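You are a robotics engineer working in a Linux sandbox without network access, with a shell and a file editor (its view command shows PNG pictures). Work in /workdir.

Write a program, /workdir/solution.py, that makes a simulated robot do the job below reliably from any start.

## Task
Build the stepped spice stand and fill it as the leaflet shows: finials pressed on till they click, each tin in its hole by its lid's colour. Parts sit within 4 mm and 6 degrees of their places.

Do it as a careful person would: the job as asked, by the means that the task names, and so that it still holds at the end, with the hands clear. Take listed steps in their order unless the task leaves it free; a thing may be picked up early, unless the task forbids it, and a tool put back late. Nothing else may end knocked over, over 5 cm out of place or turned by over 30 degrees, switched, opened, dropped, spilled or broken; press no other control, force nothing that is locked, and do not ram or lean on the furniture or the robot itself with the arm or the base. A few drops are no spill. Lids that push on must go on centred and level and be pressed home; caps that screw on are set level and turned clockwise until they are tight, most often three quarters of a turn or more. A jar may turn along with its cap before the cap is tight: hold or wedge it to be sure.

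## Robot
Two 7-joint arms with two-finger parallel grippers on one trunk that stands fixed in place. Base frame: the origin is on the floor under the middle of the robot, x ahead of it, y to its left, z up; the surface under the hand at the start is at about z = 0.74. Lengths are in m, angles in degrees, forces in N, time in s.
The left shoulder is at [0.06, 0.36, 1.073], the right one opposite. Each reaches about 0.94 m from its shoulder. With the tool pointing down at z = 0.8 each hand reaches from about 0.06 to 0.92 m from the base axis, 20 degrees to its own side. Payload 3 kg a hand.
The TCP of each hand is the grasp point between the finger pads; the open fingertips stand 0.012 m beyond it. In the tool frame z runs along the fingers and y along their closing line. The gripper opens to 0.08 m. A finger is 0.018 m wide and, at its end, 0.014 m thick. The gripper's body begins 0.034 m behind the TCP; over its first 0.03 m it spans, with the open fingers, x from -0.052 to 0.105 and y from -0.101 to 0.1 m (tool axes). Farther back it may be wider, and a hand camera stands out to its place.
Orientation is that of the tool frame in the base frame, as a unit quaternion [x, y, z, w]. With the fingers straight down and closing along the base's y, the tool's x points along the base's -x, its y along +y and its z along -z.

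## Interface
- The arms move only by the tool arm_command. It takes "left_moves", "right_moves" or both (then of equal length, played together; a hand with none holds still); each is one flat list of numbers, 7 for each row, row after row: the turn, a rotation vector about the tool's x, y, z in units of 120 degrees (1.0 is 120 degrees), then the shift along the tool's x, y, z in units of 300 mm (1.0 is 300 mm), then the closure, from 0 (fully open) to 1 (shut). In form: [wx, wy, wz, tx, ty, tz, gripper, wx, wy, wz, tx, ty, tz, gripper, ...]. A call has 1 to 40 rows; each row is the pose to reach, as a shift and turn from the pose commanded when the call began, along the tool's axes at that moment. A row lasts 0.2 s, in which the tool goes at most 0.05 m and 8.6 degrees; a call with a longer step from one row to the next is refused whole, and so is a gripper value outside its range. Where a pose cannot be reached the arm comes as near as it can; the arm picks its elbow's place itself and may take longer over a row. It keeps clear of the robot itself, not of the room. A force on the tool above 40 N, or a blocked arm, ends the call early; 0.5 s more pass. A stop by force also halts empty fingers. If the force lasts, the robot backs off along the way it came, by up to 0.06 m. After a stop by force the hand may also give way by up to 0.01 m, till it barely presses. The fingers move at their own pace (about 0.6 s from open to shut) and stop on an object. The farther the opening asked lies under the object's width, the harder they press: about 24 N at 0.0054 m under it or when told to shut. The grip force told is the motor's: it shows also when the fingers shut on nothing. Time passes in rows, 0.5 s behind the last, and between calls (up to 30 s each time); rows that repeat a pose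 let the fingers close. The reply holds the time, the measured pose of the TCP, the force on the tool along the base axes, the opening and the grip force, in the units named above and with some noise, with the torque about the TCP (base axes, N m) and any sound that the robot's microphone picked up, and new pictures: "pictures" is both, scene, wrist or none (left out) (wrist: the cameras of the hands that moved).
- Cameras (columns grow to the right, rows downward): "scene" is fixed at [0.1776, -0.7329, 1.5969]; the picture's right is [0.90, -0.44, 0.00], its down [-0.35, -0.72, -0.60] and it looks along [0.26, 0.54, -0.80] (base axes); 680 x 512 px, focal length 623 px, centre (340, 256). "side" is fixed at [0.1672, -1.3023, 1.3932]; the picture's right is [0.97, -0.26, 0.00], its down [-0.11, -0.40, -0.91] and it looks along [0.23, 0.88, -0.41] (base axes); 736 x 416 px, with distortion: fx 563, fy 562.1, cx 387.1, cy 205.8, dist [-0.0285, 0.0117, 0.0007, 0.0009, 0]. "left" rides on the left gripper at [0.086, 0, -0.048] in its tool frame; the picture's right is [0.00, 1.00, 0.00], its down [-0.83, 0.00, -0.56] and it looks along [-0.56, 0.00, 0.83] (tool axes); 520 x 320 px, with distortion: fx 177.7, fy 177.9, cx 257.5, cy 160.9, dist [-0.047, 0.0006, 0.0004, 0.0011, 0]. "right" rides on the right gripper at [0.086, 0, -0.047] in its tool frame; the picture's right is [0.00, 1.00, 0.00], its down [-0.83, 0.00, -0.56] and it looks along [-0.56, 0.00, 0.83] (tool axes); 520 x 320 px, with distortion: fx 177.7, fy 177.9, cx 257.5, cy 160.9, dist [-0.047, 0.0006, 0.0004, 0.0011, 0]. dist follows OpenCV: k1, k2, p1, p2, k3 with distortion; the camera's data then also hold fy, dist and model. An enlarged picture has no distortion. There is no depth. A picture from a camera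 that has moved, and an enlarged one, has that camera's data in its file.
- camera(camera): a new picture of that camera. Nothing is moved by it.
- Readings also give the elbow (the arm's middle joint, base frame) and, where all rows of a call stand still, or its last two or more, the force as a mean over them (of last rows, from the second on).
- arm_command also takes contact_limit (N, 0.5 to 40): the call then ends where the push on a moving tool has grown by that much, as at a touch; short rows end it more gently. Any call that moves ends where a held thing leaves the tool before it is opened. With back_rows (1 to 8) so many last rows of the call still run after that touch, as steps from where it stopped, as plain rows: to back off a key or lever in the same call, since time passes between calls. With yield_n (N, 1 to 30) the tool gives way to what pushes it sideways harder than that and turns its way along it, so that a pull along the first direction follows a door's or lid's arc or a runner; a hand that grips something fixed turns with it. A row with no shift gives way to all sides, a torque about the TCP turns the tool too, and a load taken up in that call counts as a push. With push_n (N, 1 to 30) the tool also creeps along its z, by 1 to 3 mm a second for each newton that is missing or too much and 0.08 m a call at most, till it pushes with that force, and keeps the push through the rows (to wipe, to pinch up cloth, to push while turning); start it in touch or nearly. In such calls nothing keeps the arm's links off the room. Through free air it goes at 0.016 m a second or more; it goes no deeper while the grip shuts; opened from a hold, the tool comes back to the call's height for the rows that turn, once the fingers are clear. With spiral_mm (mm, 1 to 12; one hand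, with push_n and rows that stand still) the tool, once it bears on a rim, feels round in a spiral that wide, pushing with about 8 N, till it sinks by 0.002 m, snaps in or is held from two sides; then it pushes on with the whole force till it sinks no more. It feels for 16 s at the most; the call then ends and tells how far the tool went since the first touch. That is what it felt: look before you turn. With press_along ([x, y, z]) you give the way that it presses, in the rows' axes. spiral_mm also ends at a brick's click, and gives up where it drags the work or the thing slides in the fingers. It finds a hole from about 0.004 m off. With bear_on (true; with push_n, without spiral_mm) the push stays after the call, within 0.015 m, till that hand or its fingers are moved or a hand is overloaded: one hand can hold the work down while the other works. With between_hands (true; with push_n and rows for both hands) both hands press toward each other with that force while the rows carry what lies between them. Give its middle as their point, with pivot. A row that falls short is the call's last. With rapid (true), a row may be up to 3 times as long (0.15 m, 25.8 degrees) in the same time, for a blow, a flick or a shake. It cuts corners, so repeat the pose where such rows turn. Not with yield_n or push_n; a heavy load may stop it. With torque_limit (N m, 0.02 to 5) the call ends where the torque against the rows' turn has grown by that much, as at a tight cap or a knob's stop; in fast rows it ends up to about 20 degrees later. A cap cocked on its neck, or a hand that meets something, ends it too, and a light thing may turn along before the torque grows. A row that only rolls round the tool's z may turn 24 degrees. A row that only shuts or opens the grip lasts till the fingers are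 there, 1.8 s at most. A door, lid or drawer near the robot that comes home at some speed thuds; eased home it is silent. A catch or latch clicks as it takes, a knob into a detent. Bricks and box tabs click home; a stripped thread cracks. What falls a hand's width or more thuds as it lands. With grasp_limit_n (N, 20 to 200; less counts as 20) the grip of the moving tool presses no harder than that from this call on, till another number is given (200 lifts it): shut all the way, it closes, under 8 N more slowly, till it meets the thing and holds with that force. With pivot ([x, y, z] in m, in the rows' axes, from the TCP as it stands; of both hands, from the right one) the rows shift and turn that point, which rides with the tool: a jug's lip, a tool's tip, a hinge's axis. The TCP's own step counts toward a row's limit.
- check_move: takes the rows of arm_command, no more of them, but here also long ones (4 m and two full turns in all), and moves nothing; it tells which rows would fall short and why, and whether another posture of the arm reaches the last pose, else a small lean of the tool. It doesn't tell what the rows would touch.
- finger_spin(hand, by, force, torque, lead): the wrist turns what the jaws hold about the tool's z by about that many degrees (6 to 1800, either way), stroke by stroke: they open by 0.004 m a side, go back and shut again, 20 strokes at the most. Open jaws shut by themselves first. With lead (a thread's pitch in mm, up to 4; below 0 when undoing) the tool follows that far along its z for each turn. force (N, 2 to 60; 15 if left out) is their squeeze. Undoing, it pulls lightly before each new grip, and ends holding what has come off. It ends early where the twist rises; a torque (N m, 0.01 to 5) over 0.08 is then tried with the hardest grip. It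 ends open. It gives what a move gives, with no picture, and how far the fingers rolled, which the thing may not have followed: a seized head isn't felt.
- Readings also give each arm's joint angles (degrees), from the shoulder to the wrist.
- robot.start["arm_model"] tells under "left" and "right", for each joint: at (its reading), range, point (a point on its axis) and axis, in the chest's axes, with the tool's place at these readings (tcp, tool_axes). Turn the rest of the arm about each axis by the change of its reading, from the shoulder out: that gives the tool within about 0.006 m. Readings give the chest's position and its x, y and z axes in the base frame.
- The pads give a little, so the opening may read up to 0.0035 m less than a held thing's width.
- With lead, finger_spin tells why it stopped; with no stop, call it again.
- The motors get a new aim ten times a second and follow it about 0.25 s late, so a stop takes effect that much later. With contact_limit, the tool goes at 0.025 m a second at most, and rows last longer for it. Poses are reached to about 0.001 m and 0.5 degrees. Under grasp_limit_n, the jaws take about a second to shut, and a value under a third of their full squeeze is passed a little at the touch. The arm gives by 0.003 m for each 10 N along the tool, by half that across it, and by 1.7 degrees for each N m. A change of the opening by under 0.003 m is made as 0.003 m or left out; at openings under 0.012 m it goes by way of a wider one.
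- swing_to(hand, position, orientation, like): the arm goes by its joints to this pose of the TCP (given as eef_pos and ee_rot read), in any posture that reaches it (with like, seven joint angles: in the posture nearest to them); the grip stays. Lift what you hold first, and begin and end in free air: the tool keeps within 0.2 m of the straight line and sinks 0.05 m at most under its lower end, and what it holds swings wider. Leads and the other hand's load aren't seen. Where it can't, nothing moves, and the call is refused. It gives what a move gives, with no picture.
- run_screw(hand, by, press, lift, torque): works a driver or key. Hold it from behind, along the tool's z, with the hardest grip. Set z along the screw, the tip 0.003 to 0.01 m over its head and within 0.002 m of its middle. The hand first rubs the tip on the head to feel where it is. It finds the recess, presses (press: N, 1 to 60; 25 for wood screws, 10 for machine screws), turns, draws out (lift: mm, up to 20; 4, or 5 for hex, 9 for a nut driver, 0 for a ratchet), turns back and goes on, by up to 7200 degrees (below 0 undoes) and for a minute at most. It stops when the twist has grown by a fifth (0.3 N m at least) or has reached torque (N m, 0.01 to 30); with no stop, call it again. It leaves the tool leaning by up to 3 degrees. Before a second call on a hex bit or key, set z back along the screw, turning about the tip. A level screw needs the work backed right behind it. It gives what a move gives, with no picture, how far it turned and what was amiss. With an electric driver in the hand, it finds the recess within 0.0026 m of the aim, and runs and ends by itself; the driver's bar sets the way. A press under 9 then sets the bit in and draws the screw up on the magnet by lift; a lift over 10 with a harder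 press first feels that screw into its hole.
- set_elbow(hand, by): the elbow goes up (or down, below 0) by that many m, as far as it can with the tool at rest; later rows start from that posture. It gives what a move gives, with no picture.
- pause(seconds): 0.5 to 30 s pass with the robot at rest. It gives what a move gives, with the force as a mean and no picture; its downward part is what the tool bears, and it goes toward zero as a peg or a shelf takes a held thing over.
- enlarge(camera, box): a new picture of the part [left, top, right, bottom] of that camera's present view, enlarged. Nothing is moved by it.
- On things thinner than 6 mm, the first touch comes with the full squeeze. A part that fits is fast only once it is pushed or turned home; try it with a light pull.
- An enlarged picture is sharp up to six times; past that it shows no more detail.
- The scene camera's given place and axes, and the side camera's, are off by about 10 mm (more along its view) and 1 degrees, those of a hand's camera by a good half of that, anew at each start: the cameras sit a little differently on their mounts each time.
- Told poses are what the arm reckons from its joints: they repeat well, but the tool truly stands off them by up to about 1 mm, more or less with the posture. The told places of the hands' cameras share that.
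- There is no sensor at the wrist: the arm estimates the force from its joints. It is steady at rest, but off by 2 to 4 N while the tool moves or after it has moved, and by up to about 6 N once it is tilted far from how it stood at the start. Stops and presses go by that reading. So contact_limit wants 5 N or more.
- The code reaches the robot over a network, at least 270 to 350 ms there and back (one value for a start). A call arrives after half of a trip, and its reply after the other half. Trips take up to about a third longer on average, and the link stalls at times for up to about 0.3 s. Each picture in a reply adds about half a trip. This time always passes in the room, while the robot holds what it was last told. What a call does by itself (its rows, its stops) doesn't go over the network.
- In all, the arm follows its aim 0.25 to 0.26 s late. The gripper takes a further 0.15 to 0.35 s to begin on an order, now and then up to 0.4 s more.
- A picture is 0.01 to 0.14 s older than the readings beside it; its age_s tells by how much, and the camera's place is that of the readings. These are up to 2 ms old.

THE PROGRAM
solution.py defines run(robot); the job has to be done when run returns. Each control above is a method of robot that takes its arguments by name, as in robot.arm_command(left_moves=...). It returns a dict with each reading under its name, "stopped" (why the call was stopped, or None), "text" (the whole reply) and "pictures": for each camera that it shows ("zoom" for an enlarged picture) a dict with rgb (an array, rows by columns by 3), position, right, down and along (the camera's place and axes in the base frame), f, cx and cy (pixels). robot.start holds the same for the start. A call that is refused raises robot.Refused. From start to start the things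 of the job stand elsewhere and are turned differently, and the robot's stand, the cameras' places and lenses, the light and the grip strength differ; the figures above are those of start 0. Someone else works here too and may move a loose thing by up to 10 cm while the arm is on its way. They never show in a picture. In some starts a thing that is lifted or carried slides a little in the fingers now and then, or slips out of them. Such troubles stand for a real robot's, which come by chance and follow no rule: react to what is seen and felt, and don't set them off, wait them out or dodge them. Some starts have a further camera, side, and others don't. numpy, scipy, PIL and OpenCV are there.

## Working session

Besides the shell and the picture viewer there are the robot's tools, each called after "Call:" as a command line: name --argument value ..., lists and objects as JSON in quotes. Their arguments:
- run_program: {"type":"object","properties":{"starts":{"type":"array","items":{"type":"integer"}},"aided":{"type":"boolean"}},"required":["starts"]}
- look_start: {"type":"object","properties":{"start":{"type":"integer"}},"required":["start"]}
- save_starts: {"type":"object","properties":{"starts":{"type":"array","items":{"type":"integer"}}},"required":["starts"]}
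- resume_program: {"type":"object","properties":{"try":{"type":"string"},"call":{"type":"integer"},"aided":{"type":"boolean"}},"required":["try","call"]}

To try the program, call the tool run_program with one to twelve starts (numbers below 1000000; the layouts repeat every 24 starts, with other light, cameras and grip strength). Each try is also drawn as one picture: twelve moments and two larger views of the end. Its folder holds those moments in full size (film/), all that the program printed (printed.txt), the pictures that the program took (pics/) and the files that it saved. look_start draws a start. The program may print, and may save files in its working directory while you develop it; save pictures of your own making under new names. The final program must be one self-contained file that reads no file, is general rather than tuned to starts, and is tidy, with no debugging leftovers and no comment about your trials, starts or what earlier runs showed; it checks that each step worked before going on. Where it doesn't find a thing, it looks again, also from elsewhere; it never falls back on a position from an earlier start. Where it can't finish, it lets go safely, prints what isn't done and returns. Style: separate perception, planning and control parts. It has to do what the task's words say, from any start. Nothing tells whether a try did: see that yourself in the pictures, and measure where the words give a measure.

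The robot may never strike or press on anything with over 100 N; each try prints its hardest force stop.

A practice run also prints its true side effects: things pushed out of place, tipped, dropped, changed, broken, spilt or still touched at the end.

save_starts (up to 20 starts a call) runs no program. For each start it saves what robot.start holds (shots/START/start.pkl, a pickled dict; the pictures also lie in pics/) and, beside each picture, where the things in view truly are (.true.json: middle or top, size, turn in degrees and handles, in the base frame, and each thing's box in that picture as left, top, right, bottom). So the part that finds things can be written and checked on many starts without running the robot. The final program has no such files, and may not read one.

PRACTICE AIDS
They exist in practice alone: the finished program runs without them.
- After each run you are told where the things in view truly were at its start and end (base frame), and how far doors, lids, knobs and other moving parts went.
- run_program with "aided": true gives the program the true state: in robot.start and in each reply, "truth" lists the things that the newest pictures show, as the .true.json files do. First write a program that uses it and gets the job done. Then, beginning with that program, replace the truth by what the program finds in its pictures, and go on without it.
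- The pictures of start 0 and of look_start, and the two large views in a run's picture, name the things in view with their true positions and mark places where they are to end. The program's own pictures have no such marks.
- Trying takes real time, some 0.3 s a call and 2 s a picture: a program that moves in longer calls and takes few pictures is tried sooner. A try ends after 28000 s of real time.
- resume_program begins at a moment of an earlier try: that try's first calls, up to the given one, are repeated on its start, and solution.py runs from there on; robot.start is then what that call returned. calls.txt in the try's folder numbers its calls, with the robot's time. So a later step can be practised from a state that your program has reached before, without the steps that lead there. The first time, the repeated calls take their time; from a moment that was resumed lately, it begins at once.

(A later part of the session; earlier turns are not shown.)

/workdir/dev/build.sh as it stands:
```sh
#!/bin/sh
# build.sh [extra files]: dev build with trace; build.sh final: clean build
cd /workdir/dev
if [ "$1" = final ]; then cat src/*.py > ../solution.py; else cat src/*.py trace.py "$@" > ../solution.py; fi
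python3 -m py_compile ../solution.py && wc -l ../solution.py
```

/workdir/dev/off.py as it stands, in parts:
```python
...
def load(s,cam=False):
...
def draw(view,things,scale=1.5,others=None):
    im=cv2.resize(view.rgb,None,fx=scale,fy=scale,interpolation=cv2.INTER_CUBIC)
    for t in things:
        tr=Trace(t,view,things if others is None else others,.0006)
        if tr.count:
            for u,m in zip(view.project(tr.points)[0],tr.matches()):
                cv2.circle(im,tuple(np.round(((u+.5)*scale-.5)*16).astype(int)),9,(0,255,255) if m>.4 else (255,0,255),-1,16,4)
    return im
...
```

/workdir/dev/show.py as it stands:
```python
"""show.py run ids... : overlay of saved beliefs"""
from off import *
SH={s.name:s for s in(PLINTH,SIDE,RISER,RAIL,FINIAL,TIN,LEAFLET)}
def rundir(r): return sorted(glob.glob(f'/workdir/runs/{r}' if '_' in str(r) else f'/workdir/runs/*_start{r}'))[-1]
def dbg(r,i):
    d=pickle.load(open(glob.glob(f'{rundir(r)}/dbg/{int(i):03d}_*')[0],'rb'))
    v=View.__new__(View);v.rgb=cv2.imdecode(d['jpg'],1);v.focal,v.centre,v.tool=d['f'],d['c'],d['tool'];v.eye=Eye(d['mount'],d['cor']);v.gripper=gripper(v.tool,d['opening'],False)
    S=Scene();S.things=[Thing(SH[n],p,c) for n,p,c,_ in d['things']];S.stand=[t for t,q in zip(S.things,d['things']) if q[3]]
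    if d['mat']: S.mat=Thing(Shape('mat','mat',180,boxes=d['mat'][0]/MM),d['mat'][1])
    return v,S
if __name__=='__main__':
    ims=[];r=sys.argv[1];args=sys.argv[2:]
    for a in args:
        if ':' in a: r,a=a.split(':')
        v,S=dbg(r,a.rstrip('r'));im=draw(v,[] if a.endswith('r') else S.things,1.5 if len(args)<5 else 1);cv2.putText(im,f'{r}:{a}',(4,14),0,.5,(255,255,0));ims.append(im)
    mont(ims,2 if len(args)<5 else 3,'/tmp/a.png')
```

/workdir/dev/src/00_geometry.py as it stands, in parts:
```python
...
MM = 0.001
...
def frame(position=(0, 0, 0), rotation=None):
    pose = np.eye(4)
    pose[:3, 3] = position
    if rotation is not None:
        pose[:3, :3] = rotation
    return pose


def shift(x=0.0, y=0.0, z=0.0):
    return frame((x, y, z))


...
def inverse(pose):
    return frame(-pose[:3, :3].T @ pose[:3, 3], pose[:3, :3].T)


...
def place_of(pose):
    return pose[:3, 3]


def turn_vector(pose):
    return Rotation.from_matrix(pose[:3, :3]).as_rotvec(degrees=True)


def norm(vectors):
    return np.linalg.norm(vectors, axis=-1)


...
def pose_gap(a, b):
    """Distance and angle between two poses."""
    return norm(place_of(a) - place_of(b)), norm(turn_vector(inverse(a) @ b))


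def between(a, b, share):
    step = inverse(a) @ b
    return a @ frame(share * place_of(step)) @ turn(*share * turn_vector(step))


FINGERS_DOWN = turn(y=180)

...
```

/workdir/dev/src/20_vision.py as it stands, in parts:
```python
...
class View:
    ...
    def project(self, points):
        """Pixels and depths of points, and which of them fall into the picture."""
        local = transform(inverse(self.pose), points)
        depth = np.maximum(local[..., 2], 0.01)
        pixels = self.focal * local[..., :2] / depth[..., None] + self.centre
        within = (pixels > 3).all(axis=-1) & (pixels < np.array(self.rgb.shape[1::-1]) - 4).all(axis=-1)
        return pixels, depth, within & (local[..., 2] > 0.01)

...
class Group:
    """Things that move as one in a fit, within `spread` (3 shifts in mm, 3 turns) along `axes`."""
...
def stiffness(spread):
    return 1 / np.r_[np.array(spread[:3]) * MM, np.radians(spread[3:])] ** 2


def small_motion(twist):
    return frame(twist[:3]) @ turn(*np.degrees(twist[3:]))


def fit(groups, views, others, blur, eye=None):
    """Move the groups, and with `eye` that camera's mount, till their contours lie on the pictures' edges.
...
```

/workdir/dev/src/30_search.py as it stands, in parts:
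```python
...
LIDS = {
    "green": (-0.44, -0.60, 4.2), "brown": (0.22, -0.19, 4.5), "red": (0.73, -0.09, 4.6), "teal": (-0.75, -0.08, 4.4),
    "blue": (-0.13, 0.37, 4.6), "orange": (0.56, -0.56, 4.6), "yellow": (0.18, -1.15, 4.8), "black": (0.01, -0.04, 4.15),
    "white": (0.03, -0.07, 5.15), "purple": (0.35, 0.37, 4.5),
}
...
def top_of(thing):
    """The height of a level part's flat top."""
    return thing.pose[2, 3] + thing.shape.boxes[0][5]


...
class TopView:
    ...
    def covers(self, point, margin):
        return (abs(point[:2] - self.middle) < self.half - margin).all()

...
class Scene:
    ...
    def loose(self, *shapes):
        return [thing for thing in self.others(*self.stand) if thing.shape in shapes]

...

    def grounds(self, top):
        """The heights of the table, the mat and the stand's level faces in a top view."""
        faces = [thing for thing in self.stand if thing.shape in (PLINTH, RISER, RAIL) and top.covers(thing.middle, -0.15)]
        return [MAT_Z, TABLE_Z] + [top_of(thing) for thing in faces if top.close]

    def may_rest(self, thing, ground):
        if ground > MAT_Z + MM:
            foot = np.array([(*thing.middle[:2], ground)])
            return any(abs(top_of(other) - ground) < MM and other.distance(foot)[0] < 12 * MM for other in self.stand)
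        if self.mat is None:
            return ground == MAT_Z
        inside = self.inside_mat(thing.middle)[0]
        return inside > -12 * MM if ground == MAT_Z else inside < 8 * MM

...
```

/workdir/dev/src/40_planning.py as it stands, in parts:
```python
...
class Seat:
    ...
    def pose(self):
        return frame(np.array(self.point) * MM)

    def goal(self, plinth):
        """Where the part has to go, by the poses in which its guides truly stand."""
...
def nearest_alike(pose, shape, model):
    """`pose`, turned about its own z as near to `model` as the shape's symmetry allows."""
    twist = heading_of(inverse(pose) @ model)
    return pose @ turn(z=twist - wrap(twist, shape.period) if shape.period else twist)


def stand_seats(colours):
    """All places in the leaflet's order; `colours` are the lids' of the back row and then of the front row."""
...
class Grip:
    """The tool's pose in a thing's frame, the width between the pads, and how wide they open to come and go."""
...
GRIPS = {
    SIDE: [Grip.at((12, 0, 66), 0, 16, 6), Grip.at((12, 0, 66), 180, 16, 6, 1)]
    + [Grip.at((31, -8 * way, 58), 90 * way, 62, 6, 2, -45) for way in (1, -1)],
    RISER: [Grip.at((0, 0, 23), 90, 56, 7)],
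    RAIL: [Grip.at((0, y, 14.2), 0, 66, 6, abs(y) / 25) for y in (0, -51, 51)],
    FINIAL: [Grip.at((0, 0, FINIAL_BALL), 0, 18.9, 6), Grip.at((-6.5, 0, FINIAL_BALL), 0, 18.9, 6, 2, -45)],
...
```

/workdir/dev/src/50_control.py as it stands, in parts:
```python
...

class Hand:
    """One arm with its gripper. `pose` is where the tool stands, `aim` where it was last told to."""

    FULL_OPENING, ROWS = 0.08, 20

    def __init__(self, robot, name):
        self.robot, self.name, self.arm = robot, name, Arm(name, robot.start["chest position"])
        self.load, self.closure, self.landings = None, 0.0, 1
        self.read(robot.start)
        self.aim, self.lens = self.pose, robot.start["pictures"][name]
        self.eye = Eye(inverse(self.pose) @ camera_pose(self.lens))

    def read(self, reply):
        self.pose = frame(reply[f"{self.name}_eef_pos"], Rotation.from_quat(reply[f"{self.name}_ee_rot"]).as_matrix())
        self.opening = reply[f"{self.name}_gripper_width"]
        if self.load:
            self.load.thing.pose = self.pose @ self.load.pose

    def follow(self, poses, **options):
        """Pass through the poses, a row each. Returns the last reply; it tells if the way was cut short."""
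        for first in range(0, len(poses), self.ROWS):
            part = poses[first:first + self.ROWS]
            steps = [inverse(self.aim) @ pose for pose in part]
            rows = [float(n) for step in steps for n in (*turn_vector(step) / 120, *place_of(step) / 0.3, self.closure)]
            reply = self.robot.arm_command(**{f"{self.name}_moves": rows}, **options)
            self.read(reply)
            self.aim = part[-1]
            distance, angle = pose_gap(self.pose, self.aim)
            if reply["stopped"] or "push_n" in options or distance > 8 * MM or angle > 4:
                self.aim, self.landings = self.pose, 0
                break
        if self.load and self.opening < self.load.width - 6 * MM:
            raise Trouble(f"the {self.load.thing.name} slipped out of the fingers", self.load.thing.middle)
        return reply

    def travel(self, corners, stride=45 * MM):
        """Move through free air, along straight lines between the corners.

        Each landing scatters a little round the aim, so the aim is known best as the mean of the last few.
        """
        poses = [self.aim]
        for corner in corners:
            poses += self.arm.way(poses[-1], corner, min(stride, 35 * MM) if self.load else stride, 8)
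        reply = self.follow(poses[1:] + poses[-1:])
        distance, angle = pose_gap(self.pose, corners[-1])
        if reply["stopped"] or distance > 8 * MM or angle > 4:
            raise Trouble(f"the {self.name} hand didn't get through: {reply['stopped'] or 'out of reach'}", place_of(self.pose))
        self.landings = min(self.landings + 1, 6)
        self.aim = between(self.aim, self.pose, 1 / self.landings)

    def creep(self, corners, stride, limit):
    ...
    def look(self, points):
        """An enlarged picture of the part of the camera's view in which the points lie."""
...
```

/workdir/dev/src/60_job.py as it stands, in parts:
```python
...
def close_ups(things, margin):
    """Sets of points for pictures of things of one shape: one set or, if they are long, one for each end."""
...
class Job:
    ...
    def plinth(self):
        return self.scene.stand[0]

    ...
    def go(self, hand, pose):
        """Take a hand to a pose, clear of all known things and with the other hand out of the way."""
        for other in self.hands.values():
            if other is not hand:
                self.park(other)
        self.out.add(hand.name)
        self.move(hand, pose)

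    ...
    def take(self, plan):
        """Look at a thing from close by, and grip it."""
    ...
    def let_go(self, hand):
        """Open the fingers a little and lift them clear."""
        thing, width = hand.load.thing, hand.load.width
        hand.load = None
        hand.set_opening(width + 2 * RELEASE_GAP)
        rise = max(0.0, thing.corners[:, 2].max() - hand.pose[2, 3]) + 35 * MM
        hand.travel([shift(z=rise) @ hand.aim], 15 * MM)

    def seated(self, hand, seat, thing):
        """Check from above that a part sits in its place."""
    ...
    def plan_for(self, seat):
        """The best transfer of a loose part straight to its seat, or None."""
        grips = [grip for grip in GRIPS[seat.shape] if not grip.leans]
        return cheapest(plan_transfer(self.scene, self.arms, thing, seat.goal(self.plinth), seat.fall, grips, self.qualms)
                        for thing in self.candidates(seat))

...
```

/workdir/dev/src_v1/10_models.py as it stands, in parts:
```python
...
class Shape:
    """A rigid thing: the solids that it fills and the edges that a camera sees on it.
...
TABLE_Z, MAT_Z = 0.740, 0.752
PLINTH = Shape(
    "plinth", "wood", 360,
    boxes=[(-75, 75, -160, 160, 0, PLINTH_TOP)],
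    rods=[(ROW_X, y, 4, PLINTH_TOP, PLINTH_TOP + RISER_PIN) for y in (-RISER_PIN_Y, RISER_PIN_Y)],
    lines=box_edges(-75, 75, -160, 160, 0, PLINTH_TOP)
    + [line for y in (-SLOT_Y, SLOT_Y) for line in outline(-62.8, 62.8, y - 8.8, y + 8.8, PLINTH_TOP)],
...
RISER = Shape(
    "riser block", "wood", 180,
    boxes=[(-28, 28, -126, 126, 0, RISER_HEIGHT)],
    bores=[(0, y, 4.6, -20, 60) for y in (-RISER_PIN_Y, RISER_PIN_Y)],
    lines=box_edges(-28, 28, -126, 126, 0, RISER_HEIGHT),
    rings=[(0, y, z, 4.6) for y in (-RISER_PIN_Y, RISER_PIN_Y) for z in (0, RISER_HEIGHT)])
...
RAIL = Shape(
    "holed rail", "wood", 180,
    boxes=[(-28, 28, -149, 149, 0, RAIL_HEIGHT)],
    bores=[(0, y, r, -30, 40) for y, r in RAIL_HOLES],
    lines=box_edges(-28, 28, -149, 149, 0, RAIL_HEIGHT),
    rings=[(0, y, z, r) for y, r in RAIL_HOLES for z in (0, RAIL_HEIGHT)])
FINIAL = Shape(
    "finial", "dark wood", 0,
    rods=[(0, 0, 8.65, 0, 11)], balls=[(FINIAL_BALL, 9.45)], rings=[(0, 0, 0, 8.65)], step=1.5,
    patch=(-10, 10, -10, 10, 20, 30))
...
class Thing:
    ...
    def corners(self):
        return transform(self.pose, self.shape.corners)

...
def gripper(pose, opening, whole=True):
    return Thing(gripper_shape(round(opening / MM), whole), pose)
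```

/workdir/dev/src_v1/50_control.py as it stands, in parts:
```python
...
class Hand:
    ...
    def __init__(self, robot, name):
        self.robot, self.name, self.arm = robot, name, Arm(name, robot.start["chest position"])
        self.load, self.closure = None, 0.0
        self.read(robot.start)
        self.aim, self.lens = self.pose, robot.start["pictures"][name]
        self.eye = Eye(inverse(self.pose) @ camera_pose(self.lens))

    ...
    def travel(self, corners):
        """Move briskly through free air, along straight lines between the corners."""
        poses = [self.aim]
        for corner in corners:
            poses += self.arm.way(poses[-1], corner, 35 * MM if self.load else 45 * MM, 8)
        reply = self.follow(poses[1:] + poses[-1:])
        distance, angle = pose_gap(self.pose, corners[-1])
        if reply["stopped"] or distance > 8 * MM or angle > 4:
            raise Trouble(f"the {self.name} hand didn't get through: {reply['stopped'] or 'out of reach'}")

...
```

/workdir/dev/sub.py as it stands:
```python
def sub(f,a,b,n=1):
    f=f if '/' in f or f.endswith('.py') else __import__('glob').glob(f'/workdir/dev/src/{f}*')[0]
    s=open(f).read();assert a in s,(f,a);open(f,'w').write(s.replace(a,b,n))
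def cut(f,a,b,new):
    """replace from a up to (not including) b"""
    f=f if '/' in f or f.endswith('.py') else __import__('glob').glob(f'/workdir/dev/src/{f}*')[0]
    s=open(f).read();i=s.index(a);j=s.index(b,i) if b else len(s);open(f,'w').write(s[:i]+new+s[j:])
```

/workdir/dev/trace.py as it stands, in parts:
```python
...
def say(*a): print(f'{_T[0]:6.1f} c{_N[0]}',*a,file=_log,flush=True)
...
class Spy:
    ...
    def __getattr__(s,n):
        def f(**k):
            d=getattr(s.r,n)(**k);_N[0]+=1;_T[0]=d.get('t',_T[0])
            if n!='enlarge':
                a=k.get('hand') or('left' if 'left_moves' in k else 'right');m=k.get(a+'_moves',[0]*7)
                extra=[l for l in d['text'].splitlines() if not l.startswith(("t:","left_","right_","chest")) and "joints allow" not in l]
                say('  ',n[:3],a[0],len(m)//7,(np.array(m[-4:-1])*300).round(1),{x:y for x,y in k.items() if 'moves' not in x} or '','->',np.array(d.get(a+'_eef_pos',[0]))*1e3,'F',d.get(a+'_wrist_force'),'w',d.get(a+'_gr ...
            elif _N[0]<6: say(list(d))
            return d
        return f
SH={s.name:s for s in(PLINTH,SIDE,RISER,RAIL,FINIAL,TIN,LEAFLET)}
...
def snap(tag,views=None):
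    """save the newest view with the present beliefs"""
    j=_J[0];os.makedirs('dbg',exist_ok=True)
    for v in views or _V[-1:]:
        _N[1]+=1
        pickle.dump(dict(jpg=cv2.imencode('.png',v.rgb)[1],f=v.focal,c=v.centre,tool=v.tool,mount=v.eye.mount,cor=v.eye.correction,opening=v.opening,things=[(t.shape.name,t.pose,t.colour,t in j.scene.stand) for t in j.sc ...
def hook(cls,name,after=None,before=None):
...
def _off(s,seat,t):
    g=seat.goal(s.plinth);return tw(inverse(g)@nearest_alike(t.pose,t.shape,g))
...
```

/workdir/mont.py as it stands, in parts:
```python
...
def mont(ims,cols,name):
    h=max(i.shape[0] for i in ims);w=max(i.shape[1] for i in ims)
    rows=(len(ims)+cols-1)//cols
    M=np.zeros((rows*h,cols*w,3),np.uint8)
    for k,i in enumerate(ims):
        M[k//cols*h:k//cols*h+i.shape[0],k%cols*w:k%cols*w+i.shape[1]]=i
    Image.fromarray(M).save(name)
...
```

View /tmp/a.png

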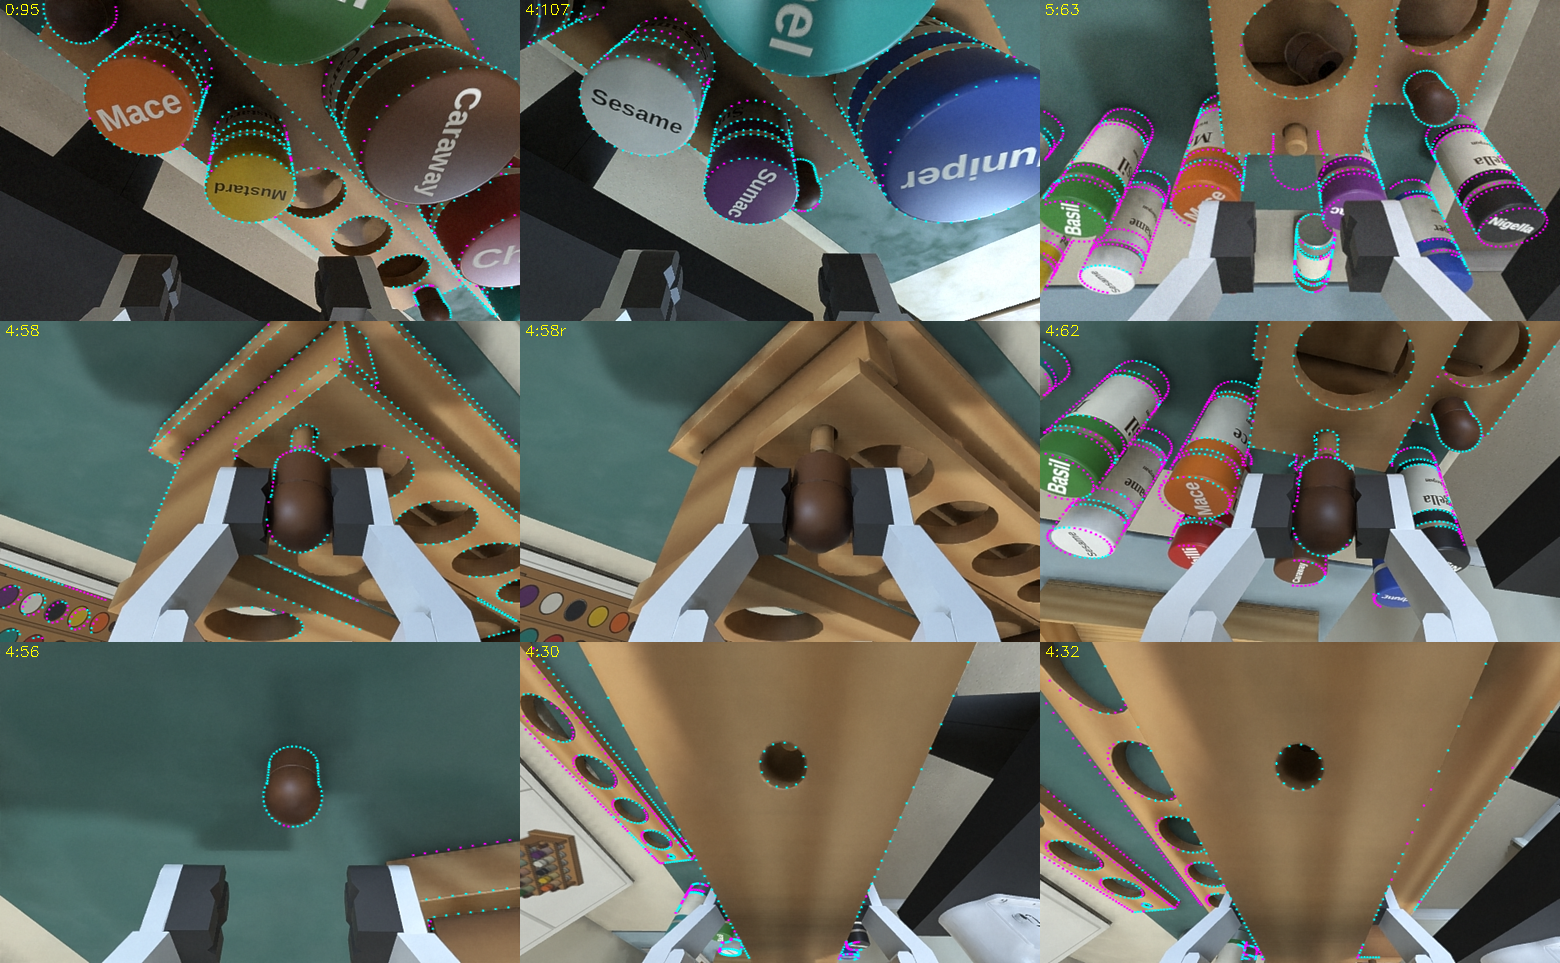

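```bash
cd /workdir && for s in 0 1 4 5; do grep -E "finial|contact_limit': 25|push_n': 27" runs/011_start$s/trace.txt | grep -v -E "TAKE|Trace|File" | sed -E 's/  +/ /g; s/\[ /[/g; s/the force on the tool changed by as much as was asked; the commanded pose now lies on/LIM/' | cut -d' ' -f3- | sed -E 's/(front|back) (left|right) finial//; s/stand \[[^]]*\] //' | cut -c1-260; echo; done | grep -v SEATED
```

```text
c118 TOOK finial moved [-0.08 1.82 0.12 0.01 -0. 0.01] cr 0.92 #52
c120 sight  slid [-0.9 0.16 0.4 0.12 -0.6 0. ] goal [0.36 0.55 -0.01 0.05] off [-1.84 1.57 32.89 0.49 0.44 0. ] cr 0.7 0.84 #53
c122 sight  slid [-1.6 -0.81 1.34 0.24 -1.48 0.02] goal [-0.25 -0.42 -0.18 -0.09] off [-1.67 3.08 11.86 1.2 0.48 0. ] cr 0.78 0.86 #54
c123 arm r 10 [1.5 1.1 21.2] {'contact_limit': 25} -> [385.7 70.3 824.6] F [2.0, -1.6, 2.2] w 0.0182 23.6 stopped in row 10 (right hand): LIM the row's line, as far along as the tool got
c123 INSERTED  [2.57 0.28 -2.35 -0.24 0.03 0. ]
c130 TOOK finial moved [-0.2 0.49 -0.2 0.01 -0.04 0.01] cr 0.88 #56
c132 sight  slid [-2.35 0.64 2.01 -0.42 -2.91 -0.01] goal [-0.47 0.83 -0.08 -0.07] off [2.14 3.04 32.02 2.23 -1.83 -0. ] cr 0.76 0.78 #57
c134 sight  slid [-0.32 0.02 0.54 -0.24 -1.16 -0.02] goal [0.42 0.37 0.24 -0.04] off [0.14 1.16 13.06 1.13 -0.73 -0. ] cr 0.64 0.8 #58
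c135 arm r 9 [-1.3 0. 21.6] {'contact_limit': 25} -> [372. -203.7 823.7] F [-5.3, -0.8, 13.8] w 0.0179 23.7
c135 INSERTED  [0.77 0.33 -4.13 0.34 -0.18 -0. ]
c142 TOOK finial moved [-0.64 0.42 0.15 0.03 -0.01 0.02] cr 0.92 #60
c144 sight  slid [-1.46 0.06 -0.12 0.1 -0.17 0. ] goal [-0.99 -0.25 0.17 0.21] off [1.13 2.54 33.42 0.27 -0.25 -0. ] cr 0.66 0.78 #61
c146 sight  slid [-0.8 -0.07 1.04 0.02 -1.84 0. ] goal [0.56 -0.26 -0.12 -0.13] off [0.01 2.35 12.66 1.66 -0.08 -0. ] cr 0.72 0.74 #62
c147 arm r 9 [0.9 -0.3 21.5] {'contact_limit': 25} -> [443.6 68.7 858.5] F [-1.8, -0.2, 11.7] w 0.0182 24.0
c147 INSERTED  [0.94 1.09 -2.8 0.13 -0.21 -0. ]
c154 TOOK finial moved [-1.1 0.45 0.19 0.03 0.05 0.02] cr 0.92 #64
c156 sight  slid [-0.85 -0.02 1.6 0.02 -3.43 0. ] goal [-0.99 0.54 -0.5 -0.13] off [2.35 1.21 32.78 2.8 -1.61 -0. ] cr 0.84 0.76 #65
c158 sight  slid [-0.4 -0.05 0.28 0.19 -0.4 0.01] goal [0.14 0.25 0.09 0.08] off [0.73 1.31 13.07 -0. -0.62 -0. ] cr 0.71 0.74 #66
c159 arm r 10 [-1.1 0.1 22. ] {'contact_limit': 25} -> [434.5 -204.2 858.9] F [-4.4, 0.5, 15.5] w 0.0182 24.0 heard: snap
c159 INSERTED  [1.2 0.86 -2.86 -0.05 -0.22 -0. ]

c118 TOOK finial moved [-0.12 0.39 -0.19 0.04 0.01 0.02] cr 0.85 #52
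c120 sight  slid [-0.86 0.08 1.06 0.18 0.88 -0. ] goal [0.19 -0.05 -0.07 -0.09] off [-2.52 1.79 33.83 -0.53 -1.04 -0. ] cr 0.88 0.86 #53
c122 sight  slid [-0.78 -0.17 0.34 0.03 1.33 0. ] goal [-0.13 -0.16 0.06 -0.05] off [-2.46 2.01 13.75 -0.64 -1.24 -0. ] cr 0.75 0.8 #54
c123 arm r 10 [1.3 0.3 22.1] {'contact_limit': 25} -> [426.1 88.5 825.2] F [-1.9, -0.2, 13.5] w 0.0181 21.6 heard: snap
c123 INSERTED  [-0.13 0.97 -2. 0.13 -0.19 -0. ]
c130 TOOK finial moved [0.53 -0.05 -0.49 0.01 -0.03 0. ] cr 0.89 #56
c132 sight  slid [-1.68 -0.07 1.06 0.16 0.57 -0. ] goal [-0.56 0.49 -0.1 0.09] off [1.74 1.86 33.72 -0.45 0.4 0. ] cr 0.77 0.84 #57
c134 sight  slid [-0.94 -0.07 0.44 0.11 1.64 0. ] goal [0.28 -0.01 0.43 0.01] off [0.05 1.34 13.53 -1.27 1. 0. ] cr 0.53 0.85 #58
c135 arm r 9 [1.1 -0.2 21.7] {'contact_limit': 25} -> [419.8 -185.9 823.3] F [-0.5, 2.0, 13.4] w 0.0181 22.2
c135 INSERTED  [1.58 0.98 -3.64 0.15 -0.1 0. ]
c142 TOOK finial moved [-0.27 0.36 -0.31 0.08 0.03 0.03] cr 0.89 #60
c144 sight  slid [-0.41 -0.05 0.1 0.03 1.18 0. ] goal [0.68 -0.22 -0. 0.01] off [-1.92 1.54 33.81 -0.99 0.08 0. ] cr 0.71 0.85 #61
c146 sight  slid [-1.48 -0.04 1.16 -0.06 0.25 0. ] goal [0.19 -0.16 0.08 0.06] off [-1.12 3.34 12.91 -0.47 0.04 0. ] cr 0.79 0.88 #62
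c147 arm r 9 [2.2 -0.1 21.2] {'contact_limit': 25} -> [487.8 86.4 859.5] F [-3.0, -0.6, 14.6] w 0.0182 21.3 heard: snap
c147 INSERTED  [0.24 1.5 -2.84 0.24 -0.17 0. ]
c154 TOOK finial moved [-0.25 0.05 -0.27 0.05 0.03 0.03] cr 0.8 #64
c156 sight  slid [-2.23 -0.02 1.81 -0.04 0.9 0. ] goal [-0.59 1.12 0.47 -0.03] off [1.7 1.61 31.55 -0.84 0.54 0. ] cr 0.76 0.74 #65
c158 sight  slid [-0.33 -0.07 0.05 0.11 1.51 0. ] goal [0.1 -0.18 -0.1 0.05] off [-0.46 1.03 13.86 -1.27 0.57 0. ] cr 0.64 0.83 #66
c159 arm r 10 [0.9 -0.1 22.5] {'contact_limit': 25} -> [481.4 -187.6 859.8] F [-0.2, 1.2, 14.3] w 0.0182 22.2 heard: snap
c159 INSERTED  [2.13 1.13 -2.41 -0.29 -0.41 0. ]

c117 TOOK finial moved [-0.51 0.15 -0.32 0.05 -0.02 0.03] cr 0.88 #52
c119 sight  slid [-2.63 0.52 -1.04 0.07 -0.64 0. ] goal [-0.77 -0.52 0.05 0.17] off [-2.09 3.71 35.72 0.52 0.03 0. ] cr 0.82 0.85 #53
c121 sight  slid [-0.01 0.12 0.03 0.17 -0.05 -0. ] goal [-0.25 -0.11 -0.03 -0. ] off [-0.65 1.55 14.78 0.41 -0.25 -0. ] cr 0.77 0.83 #54
c122 arm r 10 [-0.5 0.1 22.6] {'contact_limit': 25} -> [420.4 161.5 822.9] F [-1.9, -0.6, 10.7] w 0.0181 26.1 heard: snap
c122 INSERTED  [-0.32 1.44 -1.69 0.21 0.01 -0. ]
c129 TOOK finial moved [-2.03 0.16 -0.34 0.07 -0.01 0.04] cr 0.93 #56
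c131 sight  slid [-1.87 0.61 2.62 0.06 -1.69 -0. ] goal [-0.44 1.58 -0.14 -0.09] off [1.48 1.01 32.03 1.05 -1.38 -0. ] cr 0.75 0.84 #57
c133 sight  slid [0.85 0.11 -0.15 0.01 -1.24 -0. ] goal [0.47 0.27 0.38 -0.07] off [-0.24 -0.28 14.34 0.78 -0.82 -0. ] cr 0.65 0.85 #58
c134 arm r 10 [-2.1 -0.2 22.3] {'contact_limit': 25} -> [421. -112. 826.5] F [-5.0, -4.2, 19.6] w 0.0181 25.8 heard: snap
c134 INSERTED  [0.38 0.56 -1.65 0.37 -0.19 -0. ]
c141 TOOK finial moved [-1.55 -0.5 -0.18 0.05 0.01 0.02] cr 0.87 #60
c143 sight  slid [-1.22 0.65 2.43 0. -2.4 -0. ] goal [-1.31 -1.15 -0.02 0.06] off [-0.01 4.51 31.8 2.58 0.39 0. ] cr 0.69 0.84 #61
c145 sight  slid [0.04 0.12 -0.02 0.04 0.15 -0. ] goal [0.15 -0.03 -0.04 -0.03] off [-0.33 1.65 14.58 -0.21 -0.16 0. ] cr 0.57 0.85 #62
c146 arm r 10 [-0.9 -0.2 22.6] {'contact_limit': 25} -> [482.4 162.5 861.1] F [-2.2, -2.2, 11.8] w 0.0181 25.4 heard: snap
c146 INSERTED  [-0.02 1.5 -1.61 0.27 -0.38 0. ]
c153 TOOK finial moved [-2.11 0.66 -0.48 0.04 0.01 0.01] cr 0.84 #64
c155 sight  slid [-1.67 0.55 1.64 0.02 -2.49 -0. ] goal [-0.71 1.14 -0.3 -0.11] off [0.61 2.6 33.37 2.23 -0.5 -0. ] cr 0.67 0.91 #65
c157 sight  slid [-0.56 0.01 0.33 0.17 -0.28 0.01] goal [0.15 -0.19 -0.02 0.01] off [-0.09 2.08 13.89 0.07 -0.33 -0. ] cr 0.7 0.92 #66
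c158 arm r 10 [-0.3 -0.2 22.2] {'contact_limit': 25} -> [483. -112.3 859.2] F [-0.9, 0.0, 10.0] w 0.0181 26.1 heard: snap
c158 INSERTED  [0.8 1.32 -3.27 0.21 -0.26 -0. ]

c118 TOOK finial moved [-0.58 -1.31 -0.1 0.06 0.02 0.04] cr 0.78 #52
c120 sight  slid [-1.88 0.01 1.02 -0.67 1.55 0.01] goal [-0.2 -0.98 -0.07 0.22] off [0.65 1.59 33.35 -1.47 -0.81 -0. ] cr 0.75 0.84 #53
c122 sight  slid [-0.17 -0.16 -0.1 -0.31 1.78 0.02] goal [-0.09 0.07 0.02 -0.07] off [1.57 -0.42 14.06 -1.59 -1.21 -0. ] cr 0.79 0.73 #54
c123 arm r 10 [0.8 0.5 22.6] {'contact_limit': 25} -> [435.5 51.1 824.5] F [-3.5, -3.9, 17.5] w 0.0182 21.6
c123 INSERTED  [1.1 0.11 -2.15 0.12 -0.52 -0. ]
c130 TOOK finial moved [-0.37 -0.26 -0.04 0.06 0.04 0.03] cr 0.76 #56
c132 sight  slid [-1.94 0.39 1.74 -0.53 0.21 0. ] goal [-0.56 0.75 0.59 -0.04] off [2.07 0.42 31.01 0.44 0.39 0. ] cr 0.48 0.76 #57
c134 sight  slid [-0.54 0.15 0.34 -0.22 -0.76 -0.01] goal [0.09 0.04 -0.18 -0.05] off [0.97 0.15 13.53 0.55 -0.46 0. ] cr 0.6 0.76 #58
c135 arm r 10 [0.6 0.1 22.3] {'contact_limit': 25} -> [426. -223.5 830.2] F [-1.0, -0.4, 2.6] w 0.0184 20.4 stopped in row 10 (right hand): LIM the row's line, as far along as the tool got
c136 arm r 3 [0. 0. 0.] {'push_n': 27, 'spiral_mm': 2.5} -> [428.4 -221.7 823.4] F [-1.2, -0.4, 2.4] w 0.0184 21.5 the right tool went since the first touch: [0.0026, 0.0023, -0.0066] stopped in row 3 (right hand): it sank and bears again, or is held from two 
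c136 FELT  [1.35 0.24 2.61 0.29 -0.13 0. ] -> [3.6 2.26 -4.18 0.87 0.25 0. ]
c136 INSERTED  [3.6 2.26 -4.18 0.87 0.25 0. ]
c143 TOOK finial moved [0.27 -2.45 0.09 0.01 0.01 0.01] cr 0.82 #60
c145 sight  slid [-2.32 -0.02 2.2 0.11 -1.88 0. ] goal [0.14 -1.08 -0.15 -0.49] off [-0.56 3.05 32.13 2.09 -0.23 -0. ] cr 0.66 0.76 #61
c147 sight  slid [-0.42 0.11 0.18 0. 0.98 -0. ] goal [0.02 0.13 -0.16 -0.12] off [0.2 -0.75 14.14 -0.94 -0.44 -0. ] cr 0.69 0.75 #62
c148 arm r 10 [-0.5 -0.3 22.5] {'contact_limit': 25} -> [495.6 48.7 860.7] F [-1.4, -2.3, 13.6] w 0.0182 20.9
c148 INSERTED  [0.1 0.53 -2.43 -0.06 -0.26 -0. ]
c151 TROUBLE bring the  doesn't sit in its place
```

```bash
cd /workdir/dev && cat > crop.py <<'E'
"""crop.py START:id:shape:half ... : crops round the thing of that shape that is nearest to the tool"""
from show import *
ims=[]
for a in sys.argv[1:]:
    r,i,n,h=a.split(':');v,S=dbg(r,i.rstrip('r'));t=min([t for t in S.things if n in t.name],key=lambda t:norm(t.middle-place_of(v.tool)))
    k=260/int(h);im=draw(v,[] if i.endswith('r') else S.things,k);u=((v.project(t.middle)[0]+.5)*k).astype(int)
    im=cv2.copyMakeBorder(im,260,260,260,260,0)[u[1]:u[1]+520,u[0]+65:u[0]+455];im=(255*(im/255)**.7).astype(np.uint8);cv2.putText(im,a,(4,14),0,.5,(255,255,0));ims.append(im)
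mont(ims,4,'/tmp/a.png')
E
python3 crop.py 4:56:fin:70 4:58:fin:90 4:59:fin:70 4:55:fin:70 0:54:fin:90 0:55:fin:70 0:59:fin:70 0:63:fin:70
```

```text
(no output)
```

View /tmp/a.png

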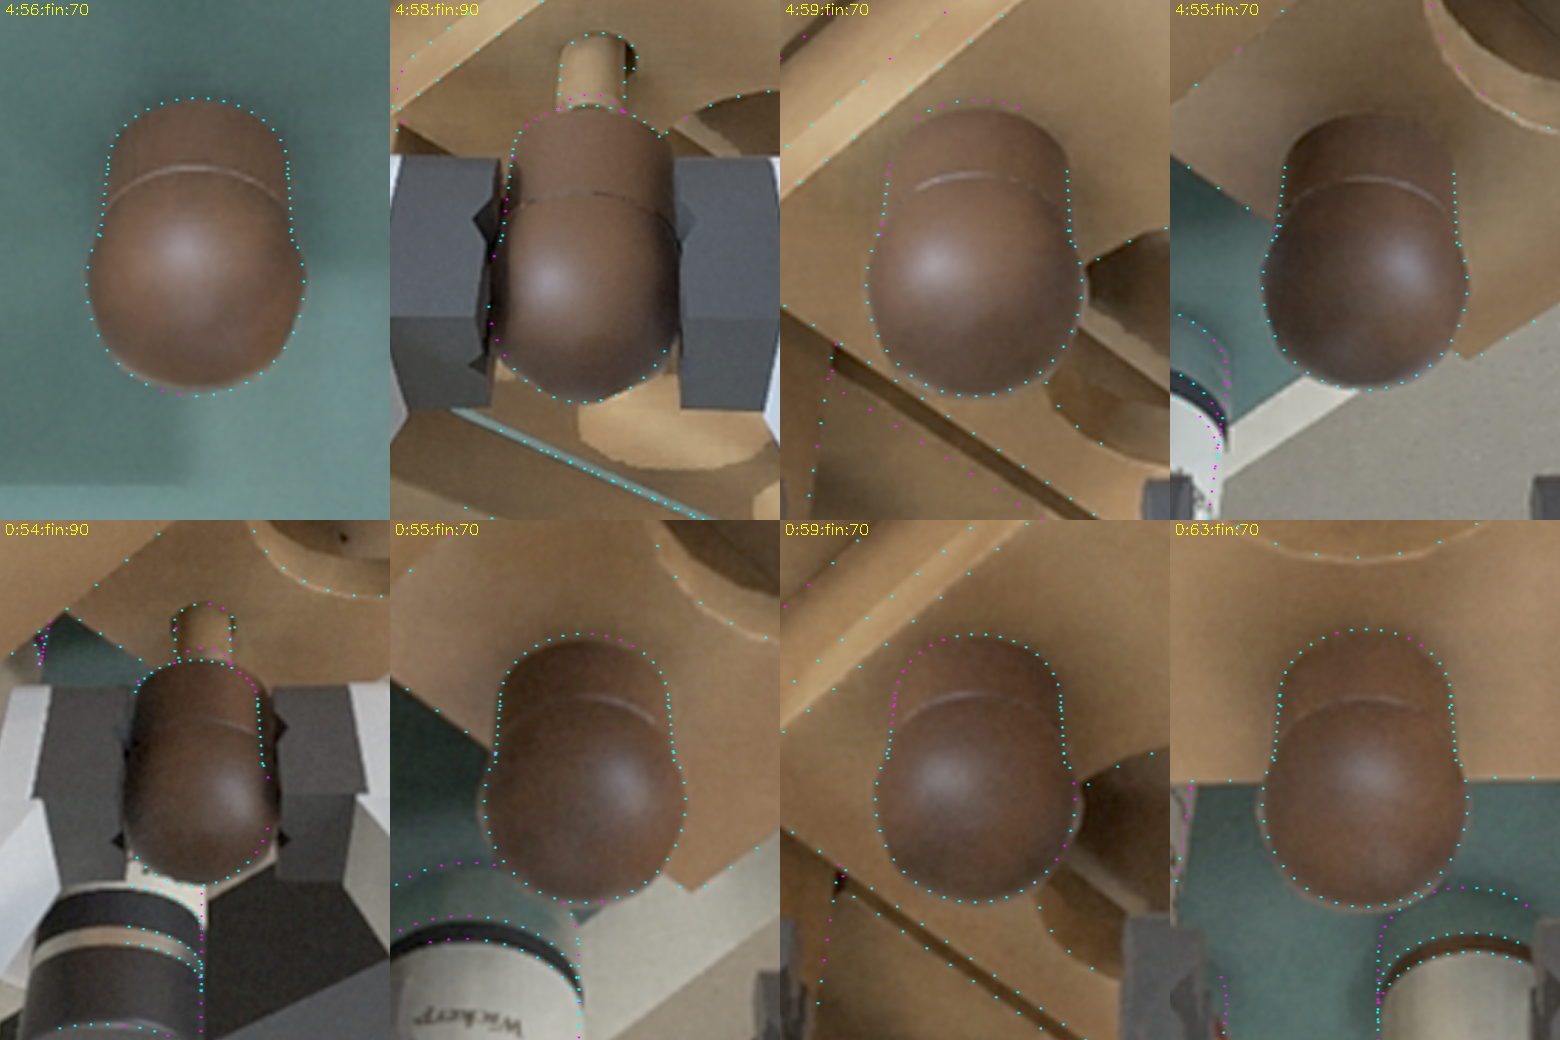

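```bash
cd /workdir/dev && grep "c136" ../runs/011_start5/trace.txt | head -1; sed -n 109,114p ../runs/011_start4/calls.txt; dev=1; python3 - <<'E'
from sub import *
sub('30','''            return any(abs(top_of(other) - ground) < MM and other.distance(foot)[0] < 12 * MM for other in self.stand)''',
'''            return any(abs(top_of(face) - ground) < MM and face.distance(foot)[0] < 12 * MM for face in self.faces())''')
cut('30','    def grounds','    def may_rest','''    def faces(self):
        return [thing for thing in self.stand if thing.shape in (PLINTH, RISER, RAIL)]

    def grounds(self, top):
        """The heights of the mat, the table and, in a close view, the stand's level faces."""
        return [MAT_Z, TABLE_Z] + [top_of(face) for face in self.faces() if top.close and top.covers(face.middle, -0.15)]

''')
cut('00','def between','FINGERS_DOWN =','')
sub('50','''class Hand:
    """One arm with its gripper. `pose` is where the tool stands, `aim` where it was last told to."""
''','''class Aim:
    """The pose last commanded, from which all moves count.

    No reading tells it and every landing scatters round it, so a Kalman filter estimates it from the landings.
    """
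    SCATTER = np.diag(1 / stiffness((0.4, 0.4, 0.5, 0.25, 0.25, 0.25)))

    def __init__(self, pose):
        self.pose, self.doubt = pose, 9 * self.SCATTER

    def move_to(self, pose):
        carry = np.eye(6)
        carry[:3, 3:] = np.cross(place_of(pose) - place_of(self.pose), np.eye(3))
        self.pose, self.doubt = pose, carry @ self.doubt @ carry.T + 0.03 * self.SCATTER

    def learn(self, landing):
        miss = np.r_[place_of(landing) - place_of(self.pose), np.radians(turn_vector(landing @ inverse(self.pose)))]
        gain = self.doubt @ np.linalg.inv(self.doubt + self.SCATTER)
        step = small_motion(gain @ miss)
        self.pose = frame(place_of(self.pose) + place_of(step), step[:3, :3] @ self.pose[:3, :3])
        self.doubt = self.doubt - gain @ self.doubt


class Hand:
    """One arm with its gripper and camera."""
''')
s=open('src/50_control.py').read()
s=s.replace('self.load, self.closure, self.landings = None, 0.0, 1','self.load, self.closure = None, 0.0')
s=s.replace('self.aim, self.lens = self.pose,','self.aim, self.lens = Aim(self.pose),')
s=s.replace('inverse(self.aim) @','inverse(self.aim.pose) @').replace('[self.aim]','[self.aim.pose]')
s=s.replace('''            self.aim = part[-1]
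            distance, angle = pose_gap(self.pose, self.aim)''','''            self.aim.move_to(part[-1])
            distance, angle = pose_gap(self.pose, part[-1])''').replace('self.aim, self.landings = self.pose, 0','self.aim = Aim(self.pose)')
s=s.replace('''        self.landings = min(self.landings + 1, 6)
        self.aim = between(self.aim, self.pose, 1 / self.landings)
''','''        self.aim.learn(self.pose)
''').replace('''between the corners.

        Each landing scatters a little round the aim, so the aim is known best as the mean of the last few.
        """''','between the corners."""')
open('src/50_control.py','w').write(s)
sub('60','@ hand.aim]','@ hand.aim.pose]')
sub('/workdir/dev/trace.py',"mat=j.scene.mat and","eyes={n:(h.eye.mount,h.eye.correction) for n,h in j.hands.items()},out=j.out,mat=j.scene.mat and")
sub('/workdir/dev/trace.py',"            elif _N[0]<6: say(list(d))\n","")
sub('/workdir/dev/trace.py',"d.get(a+'_grip_force'),*extra)","d.get(a+'_grip_force'),*[l.replace('the force on the tool changed by as much as was asked','LIM').split('; the commanded')[0] for l in extra])")
E
python3 -c "
import numpy as np
d=np.array([.3,0,0]);th=np.array([0,0,.01]);print(np.cross(th,d),np.cross(d,np.eye(3))@th)"
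cat > resume.py <<'E'


def restore(robot,run,i,extra=()):
    """a Job in the state of dbg picture i of a run"""
    import glob
    d=pickle.load(open(glob.glob(f'/workdir/runs/{run}/dbg/{i:03d}_*')[0],'rb'));st=int(run.split('start')[1].split('_')[0])
    s0=pickle.load(open(f'/workdir/shots/{st}/start.pkl','rb'));sp=Spy(robot);sp.start=s0;j=_J[0]=Job(sp)
    now=sp.pause(seconds=.5)
    for n,h in j.hands.items():
        h.read(now);h.aim=Aim(h.pose);h.closure=1-h.opening/.08
        if 'eyes' in d: h.eye.mount,h.eye.correction=d['eyes'][n]
        elif np.allclose(h.eye.mount,d['mount'],atol=1e-6): h.eye.correction=d['cor']
    j.out={n for n,h in j.hands.items() if abs(h.pose[1,3])<.5 or h.pose[2,3]<1.05}
    S=j.scene;S.things=[Thing(SH[n],p,c) for n,p,c,_ in d['things']];S.stand=[t for t in S.things if t.shape is PLINTH]
    S.mat=Thing(Shape('mat','mat',180,boxes=d['mat'][0]/MM),d['mat'][1]);j.seats=stand_seats(list(LIDS))
    for seat in j.seats:
        for t in S.loose(seat.shape):
            if norm(place_of(t.pose)-place_of(j.plinth.pose@seat.pose))<.004: seat.thing=t;S.stand.append(t)
    return j
E
cat > e5.py <<'E'


def run(robot):
    j=restore(robot,'011_start4',50);GRIPS[FINIAL][0]=Grip.at((0,0,19),0,18.9,6)
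    for seat,off in zip(j.seats[5:9],((0,0),(1.2,0),(0,1.5),(-2.2,0))):
        plan=j.plan_for(seat);hand=j.take(plan);t=plan.thing
        hand.load.pose=inverse(hand.pose)@t.pose;hand.load.pose[1,3]=0
        def at(h): return shift(z=h)@nearest_alike(seat.goal(j.plinth),FINIAL,plan.leave@hand.load.pose)@inverse(hand.load.pose)@shift(off[0]*MM,off[1]*MM)
        j.go(hand,at(.025));v=hand.look(close_ups([t,Thing(FINIAL,seat.goal(j.plinth))],.02)[0])
        fit([Group(j.scene.stand,(2,2,.3,.05,.05,.5))],[v],j.scene.things,2*MM);snap('a')
        hand.travel([at(.012)]);print(seat.name,off,_N[1])
        for h in np.arange(9,-13,-2.):
            d=hand.follow([at(h*MM)]*2);o=_off(j,seat,t);f=d[hand.name+'_wrist_force']
            print('  ',h,o[:3],f,[l for l in d['text'].splitlines() if 'heard' in l] or '')
            if f[2]>29 or d['stopped']: break
        hand.look(close_ups([t],.02)[0]);snap('b')
        hand.travel([shift(z=MM)@hand.pose]);j.let_go(hand);j.seated(hand,seat,t);seat.thing=t;j.scene.stand.append(t)
E
./build.sh resume.py e5.py
```

```text
 287.4 c136    arm r 3 [0. 0. 0.] {'push_n': 27, 'spiral_mm': 2.5} -> [ 428.4 -221.7  823.4] F [-1.2, -0.4, 2.4] w 0.0184 21.5 the right tool went since the first touch: [0.0026, 0.0023, -0.0066] stopped in row 3 (right hand): it sank and bears again, or is held from two sides; the commanded pose is now the measured one
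109 204.9 s arm_command
110 206.5 s arm_command
111 208.1 s arm_command
112 208.4 s enlarge
113 208.8 s enlarge
114 213.1 s arm_command
[0.    0.003 0.   ] [0.    0.003 0.   ]
1628 ../solution.py
```

Call:
resume_program --try "011_start4" --call 111

```text
start 4: the program crashed; ended at 243 s after 23 calls; force stops 0; side effects: none; picture: runs/012_start4/film.png
truly, at the start (base frame, m): rack plinth middle [0.452, 0.024, 0.769], turned -90.0 degrees; stepped side middle [0.443, -0.176, 0.799], turned -90.0 degrees; stepped side middle [0.443, -0.226, 0.799], turned -90.0 degrees; riser block middle [0.497, -0.379, 0.768], turned -88.0 degrees; holed rail middle [0.585, 0.025, 0.756], turned -90.0 degrees; holed rail middle [0.701, 0.0, 0.756], turned 100.0 degrees; basil tin middle [0.601, 0.238, 0.792], turned -105.0 degrees; caraway tin middle [0.465, 0.304, 0.792], turned -88.0 degrees; chilli tin middle [0.533, 0.305, 0.792], turned -71.0 degrees; fennel tin middle [0.669, 0.239, 0.792], turned -105.0 degrees; juniper tin middle [0.386, 0.323, 0.792], turned -179.0 degrees; mace tin middle [0.533, 0.238, 0.792], turned -71.0 degrees; mustard tin middle [0.702, 0.321, 0.792], turned 163.0 degrees; nigella tin middle [0.38, 0.266, 0.792], turned -13.0 degrees; sesame tin middle [0.601, 0.305, 0.792], turned -71.0 degrees; sumac tin middle [0.465, 0.237, 0.792], turned -105.0 degrees
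truly, at the end (base frame, m): rack plinth middle [0.452, 0.024, 0.769], turned -90.0 degrees; stepped side middle [0.452, -0.112, 0.807], turned -90.0 degrees; stepped side middle [0.451, 0.162, 0.807], turned -90.0 degrees; riser block middle [0.483, 0.025, 0.789], turned -90.0 degrees; holed rail middle [0.483, 0.025, 0.842], turned 90.0 degrees; holed rail middle [0.42, 0.025, 0.807], turned -90.0 degrees; basil tin middle [0.601, 0.238, 0.792], turned -105.0 degrees; caraway tin middle [0.465, 0.304, 0.792], turned -88.0 degrees; chilli tin middle [0.533, 0.305, 0.792], turned -71.0 degrees; fennel tin middle [0.669, 0.239, 0.792], turned -105.0 degrees; juniper tin middle [0.386, 0.323, 0.792], turned -179.0 degrees; mace tin middle [0.533, 0.238, 0.792], turned -71.0 degrees; mustard tin middle [0.702, 0.321, 0.792], turned 163.0 degrees; nigella tin middle [0.38, 0.266, 0.792], turned -13.0 degrees; sesame tin middle [0.601, 0.305, 0.792], turned -71.0 degrees; sumac tin middle [0.465, 0.237, 0.792], turned -105.0 degrees
front left finial (0, 0) 2
   9.0 [-0.19  0.68  9.37] [-2.1, -0.8, -0.7] 
   7.0 [-0.3   0.68  7.67] [-1.4, -1.6, 1.8] 
   5.0 [-0.29  0.52  7.47] [-0.1, -0.7, 3.8] 
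   3.0 [-0.31 -0.02  2.77] [-1.0, 0.4, 0.8] 
   1.0 [-0.11  0.08  1.27] [0.7, 0.2, -1.5] 
   -1.0 [ 0.08 -0.02  0.17] [0.0, 0.1, 0.8] 
   -3.0 [0.3  0.41 0.07] [-0.6, -0.7, 4.2] 
   -5.0 [ 0.5   0.51 -0.13] [-0.7, -0.6, 7.5] 
   -7.0 [ 0.79  0.41 -1.13] [-1.5, -2.9, 9.7] ['heard: snap']
   -9.0 [ 0.86  0.87 -1.63] [-4.1, -3.1, 13.5] 
   -11.0 [ 0.86  0.87 -1.73] [-4.6, -3.8, 17.1] 
Traceback (most recent call last):
  File "solution.py", line 1628, in run
    hand.travel([shift(z=MM)@hand.pose]);j.let_go(hand);j.seated(hand,seat,t);seat.thing=t;j.scene.stand.append(t)
                                         ~~~~~~~~^^^^^^
  File "solution.py", line 1426, in let_go
    hand.travel([shift(z=rise) @ hand.aim.pose], 15 * MM)
    ~~~~~~~~~~~^^^^^^^^^^^^^^^^^^^^^^^^^^^^^^^^^^^^^^^^^^
  File "solution.py", line 1170, in travel
    raise Trouble(f"the {self.name} hand didn't get through: {reply['stopped'] or 'out of reach'}", place_of(self.pose))
<run_path>.Trouble: the right hand didn't get through: out of reach
```

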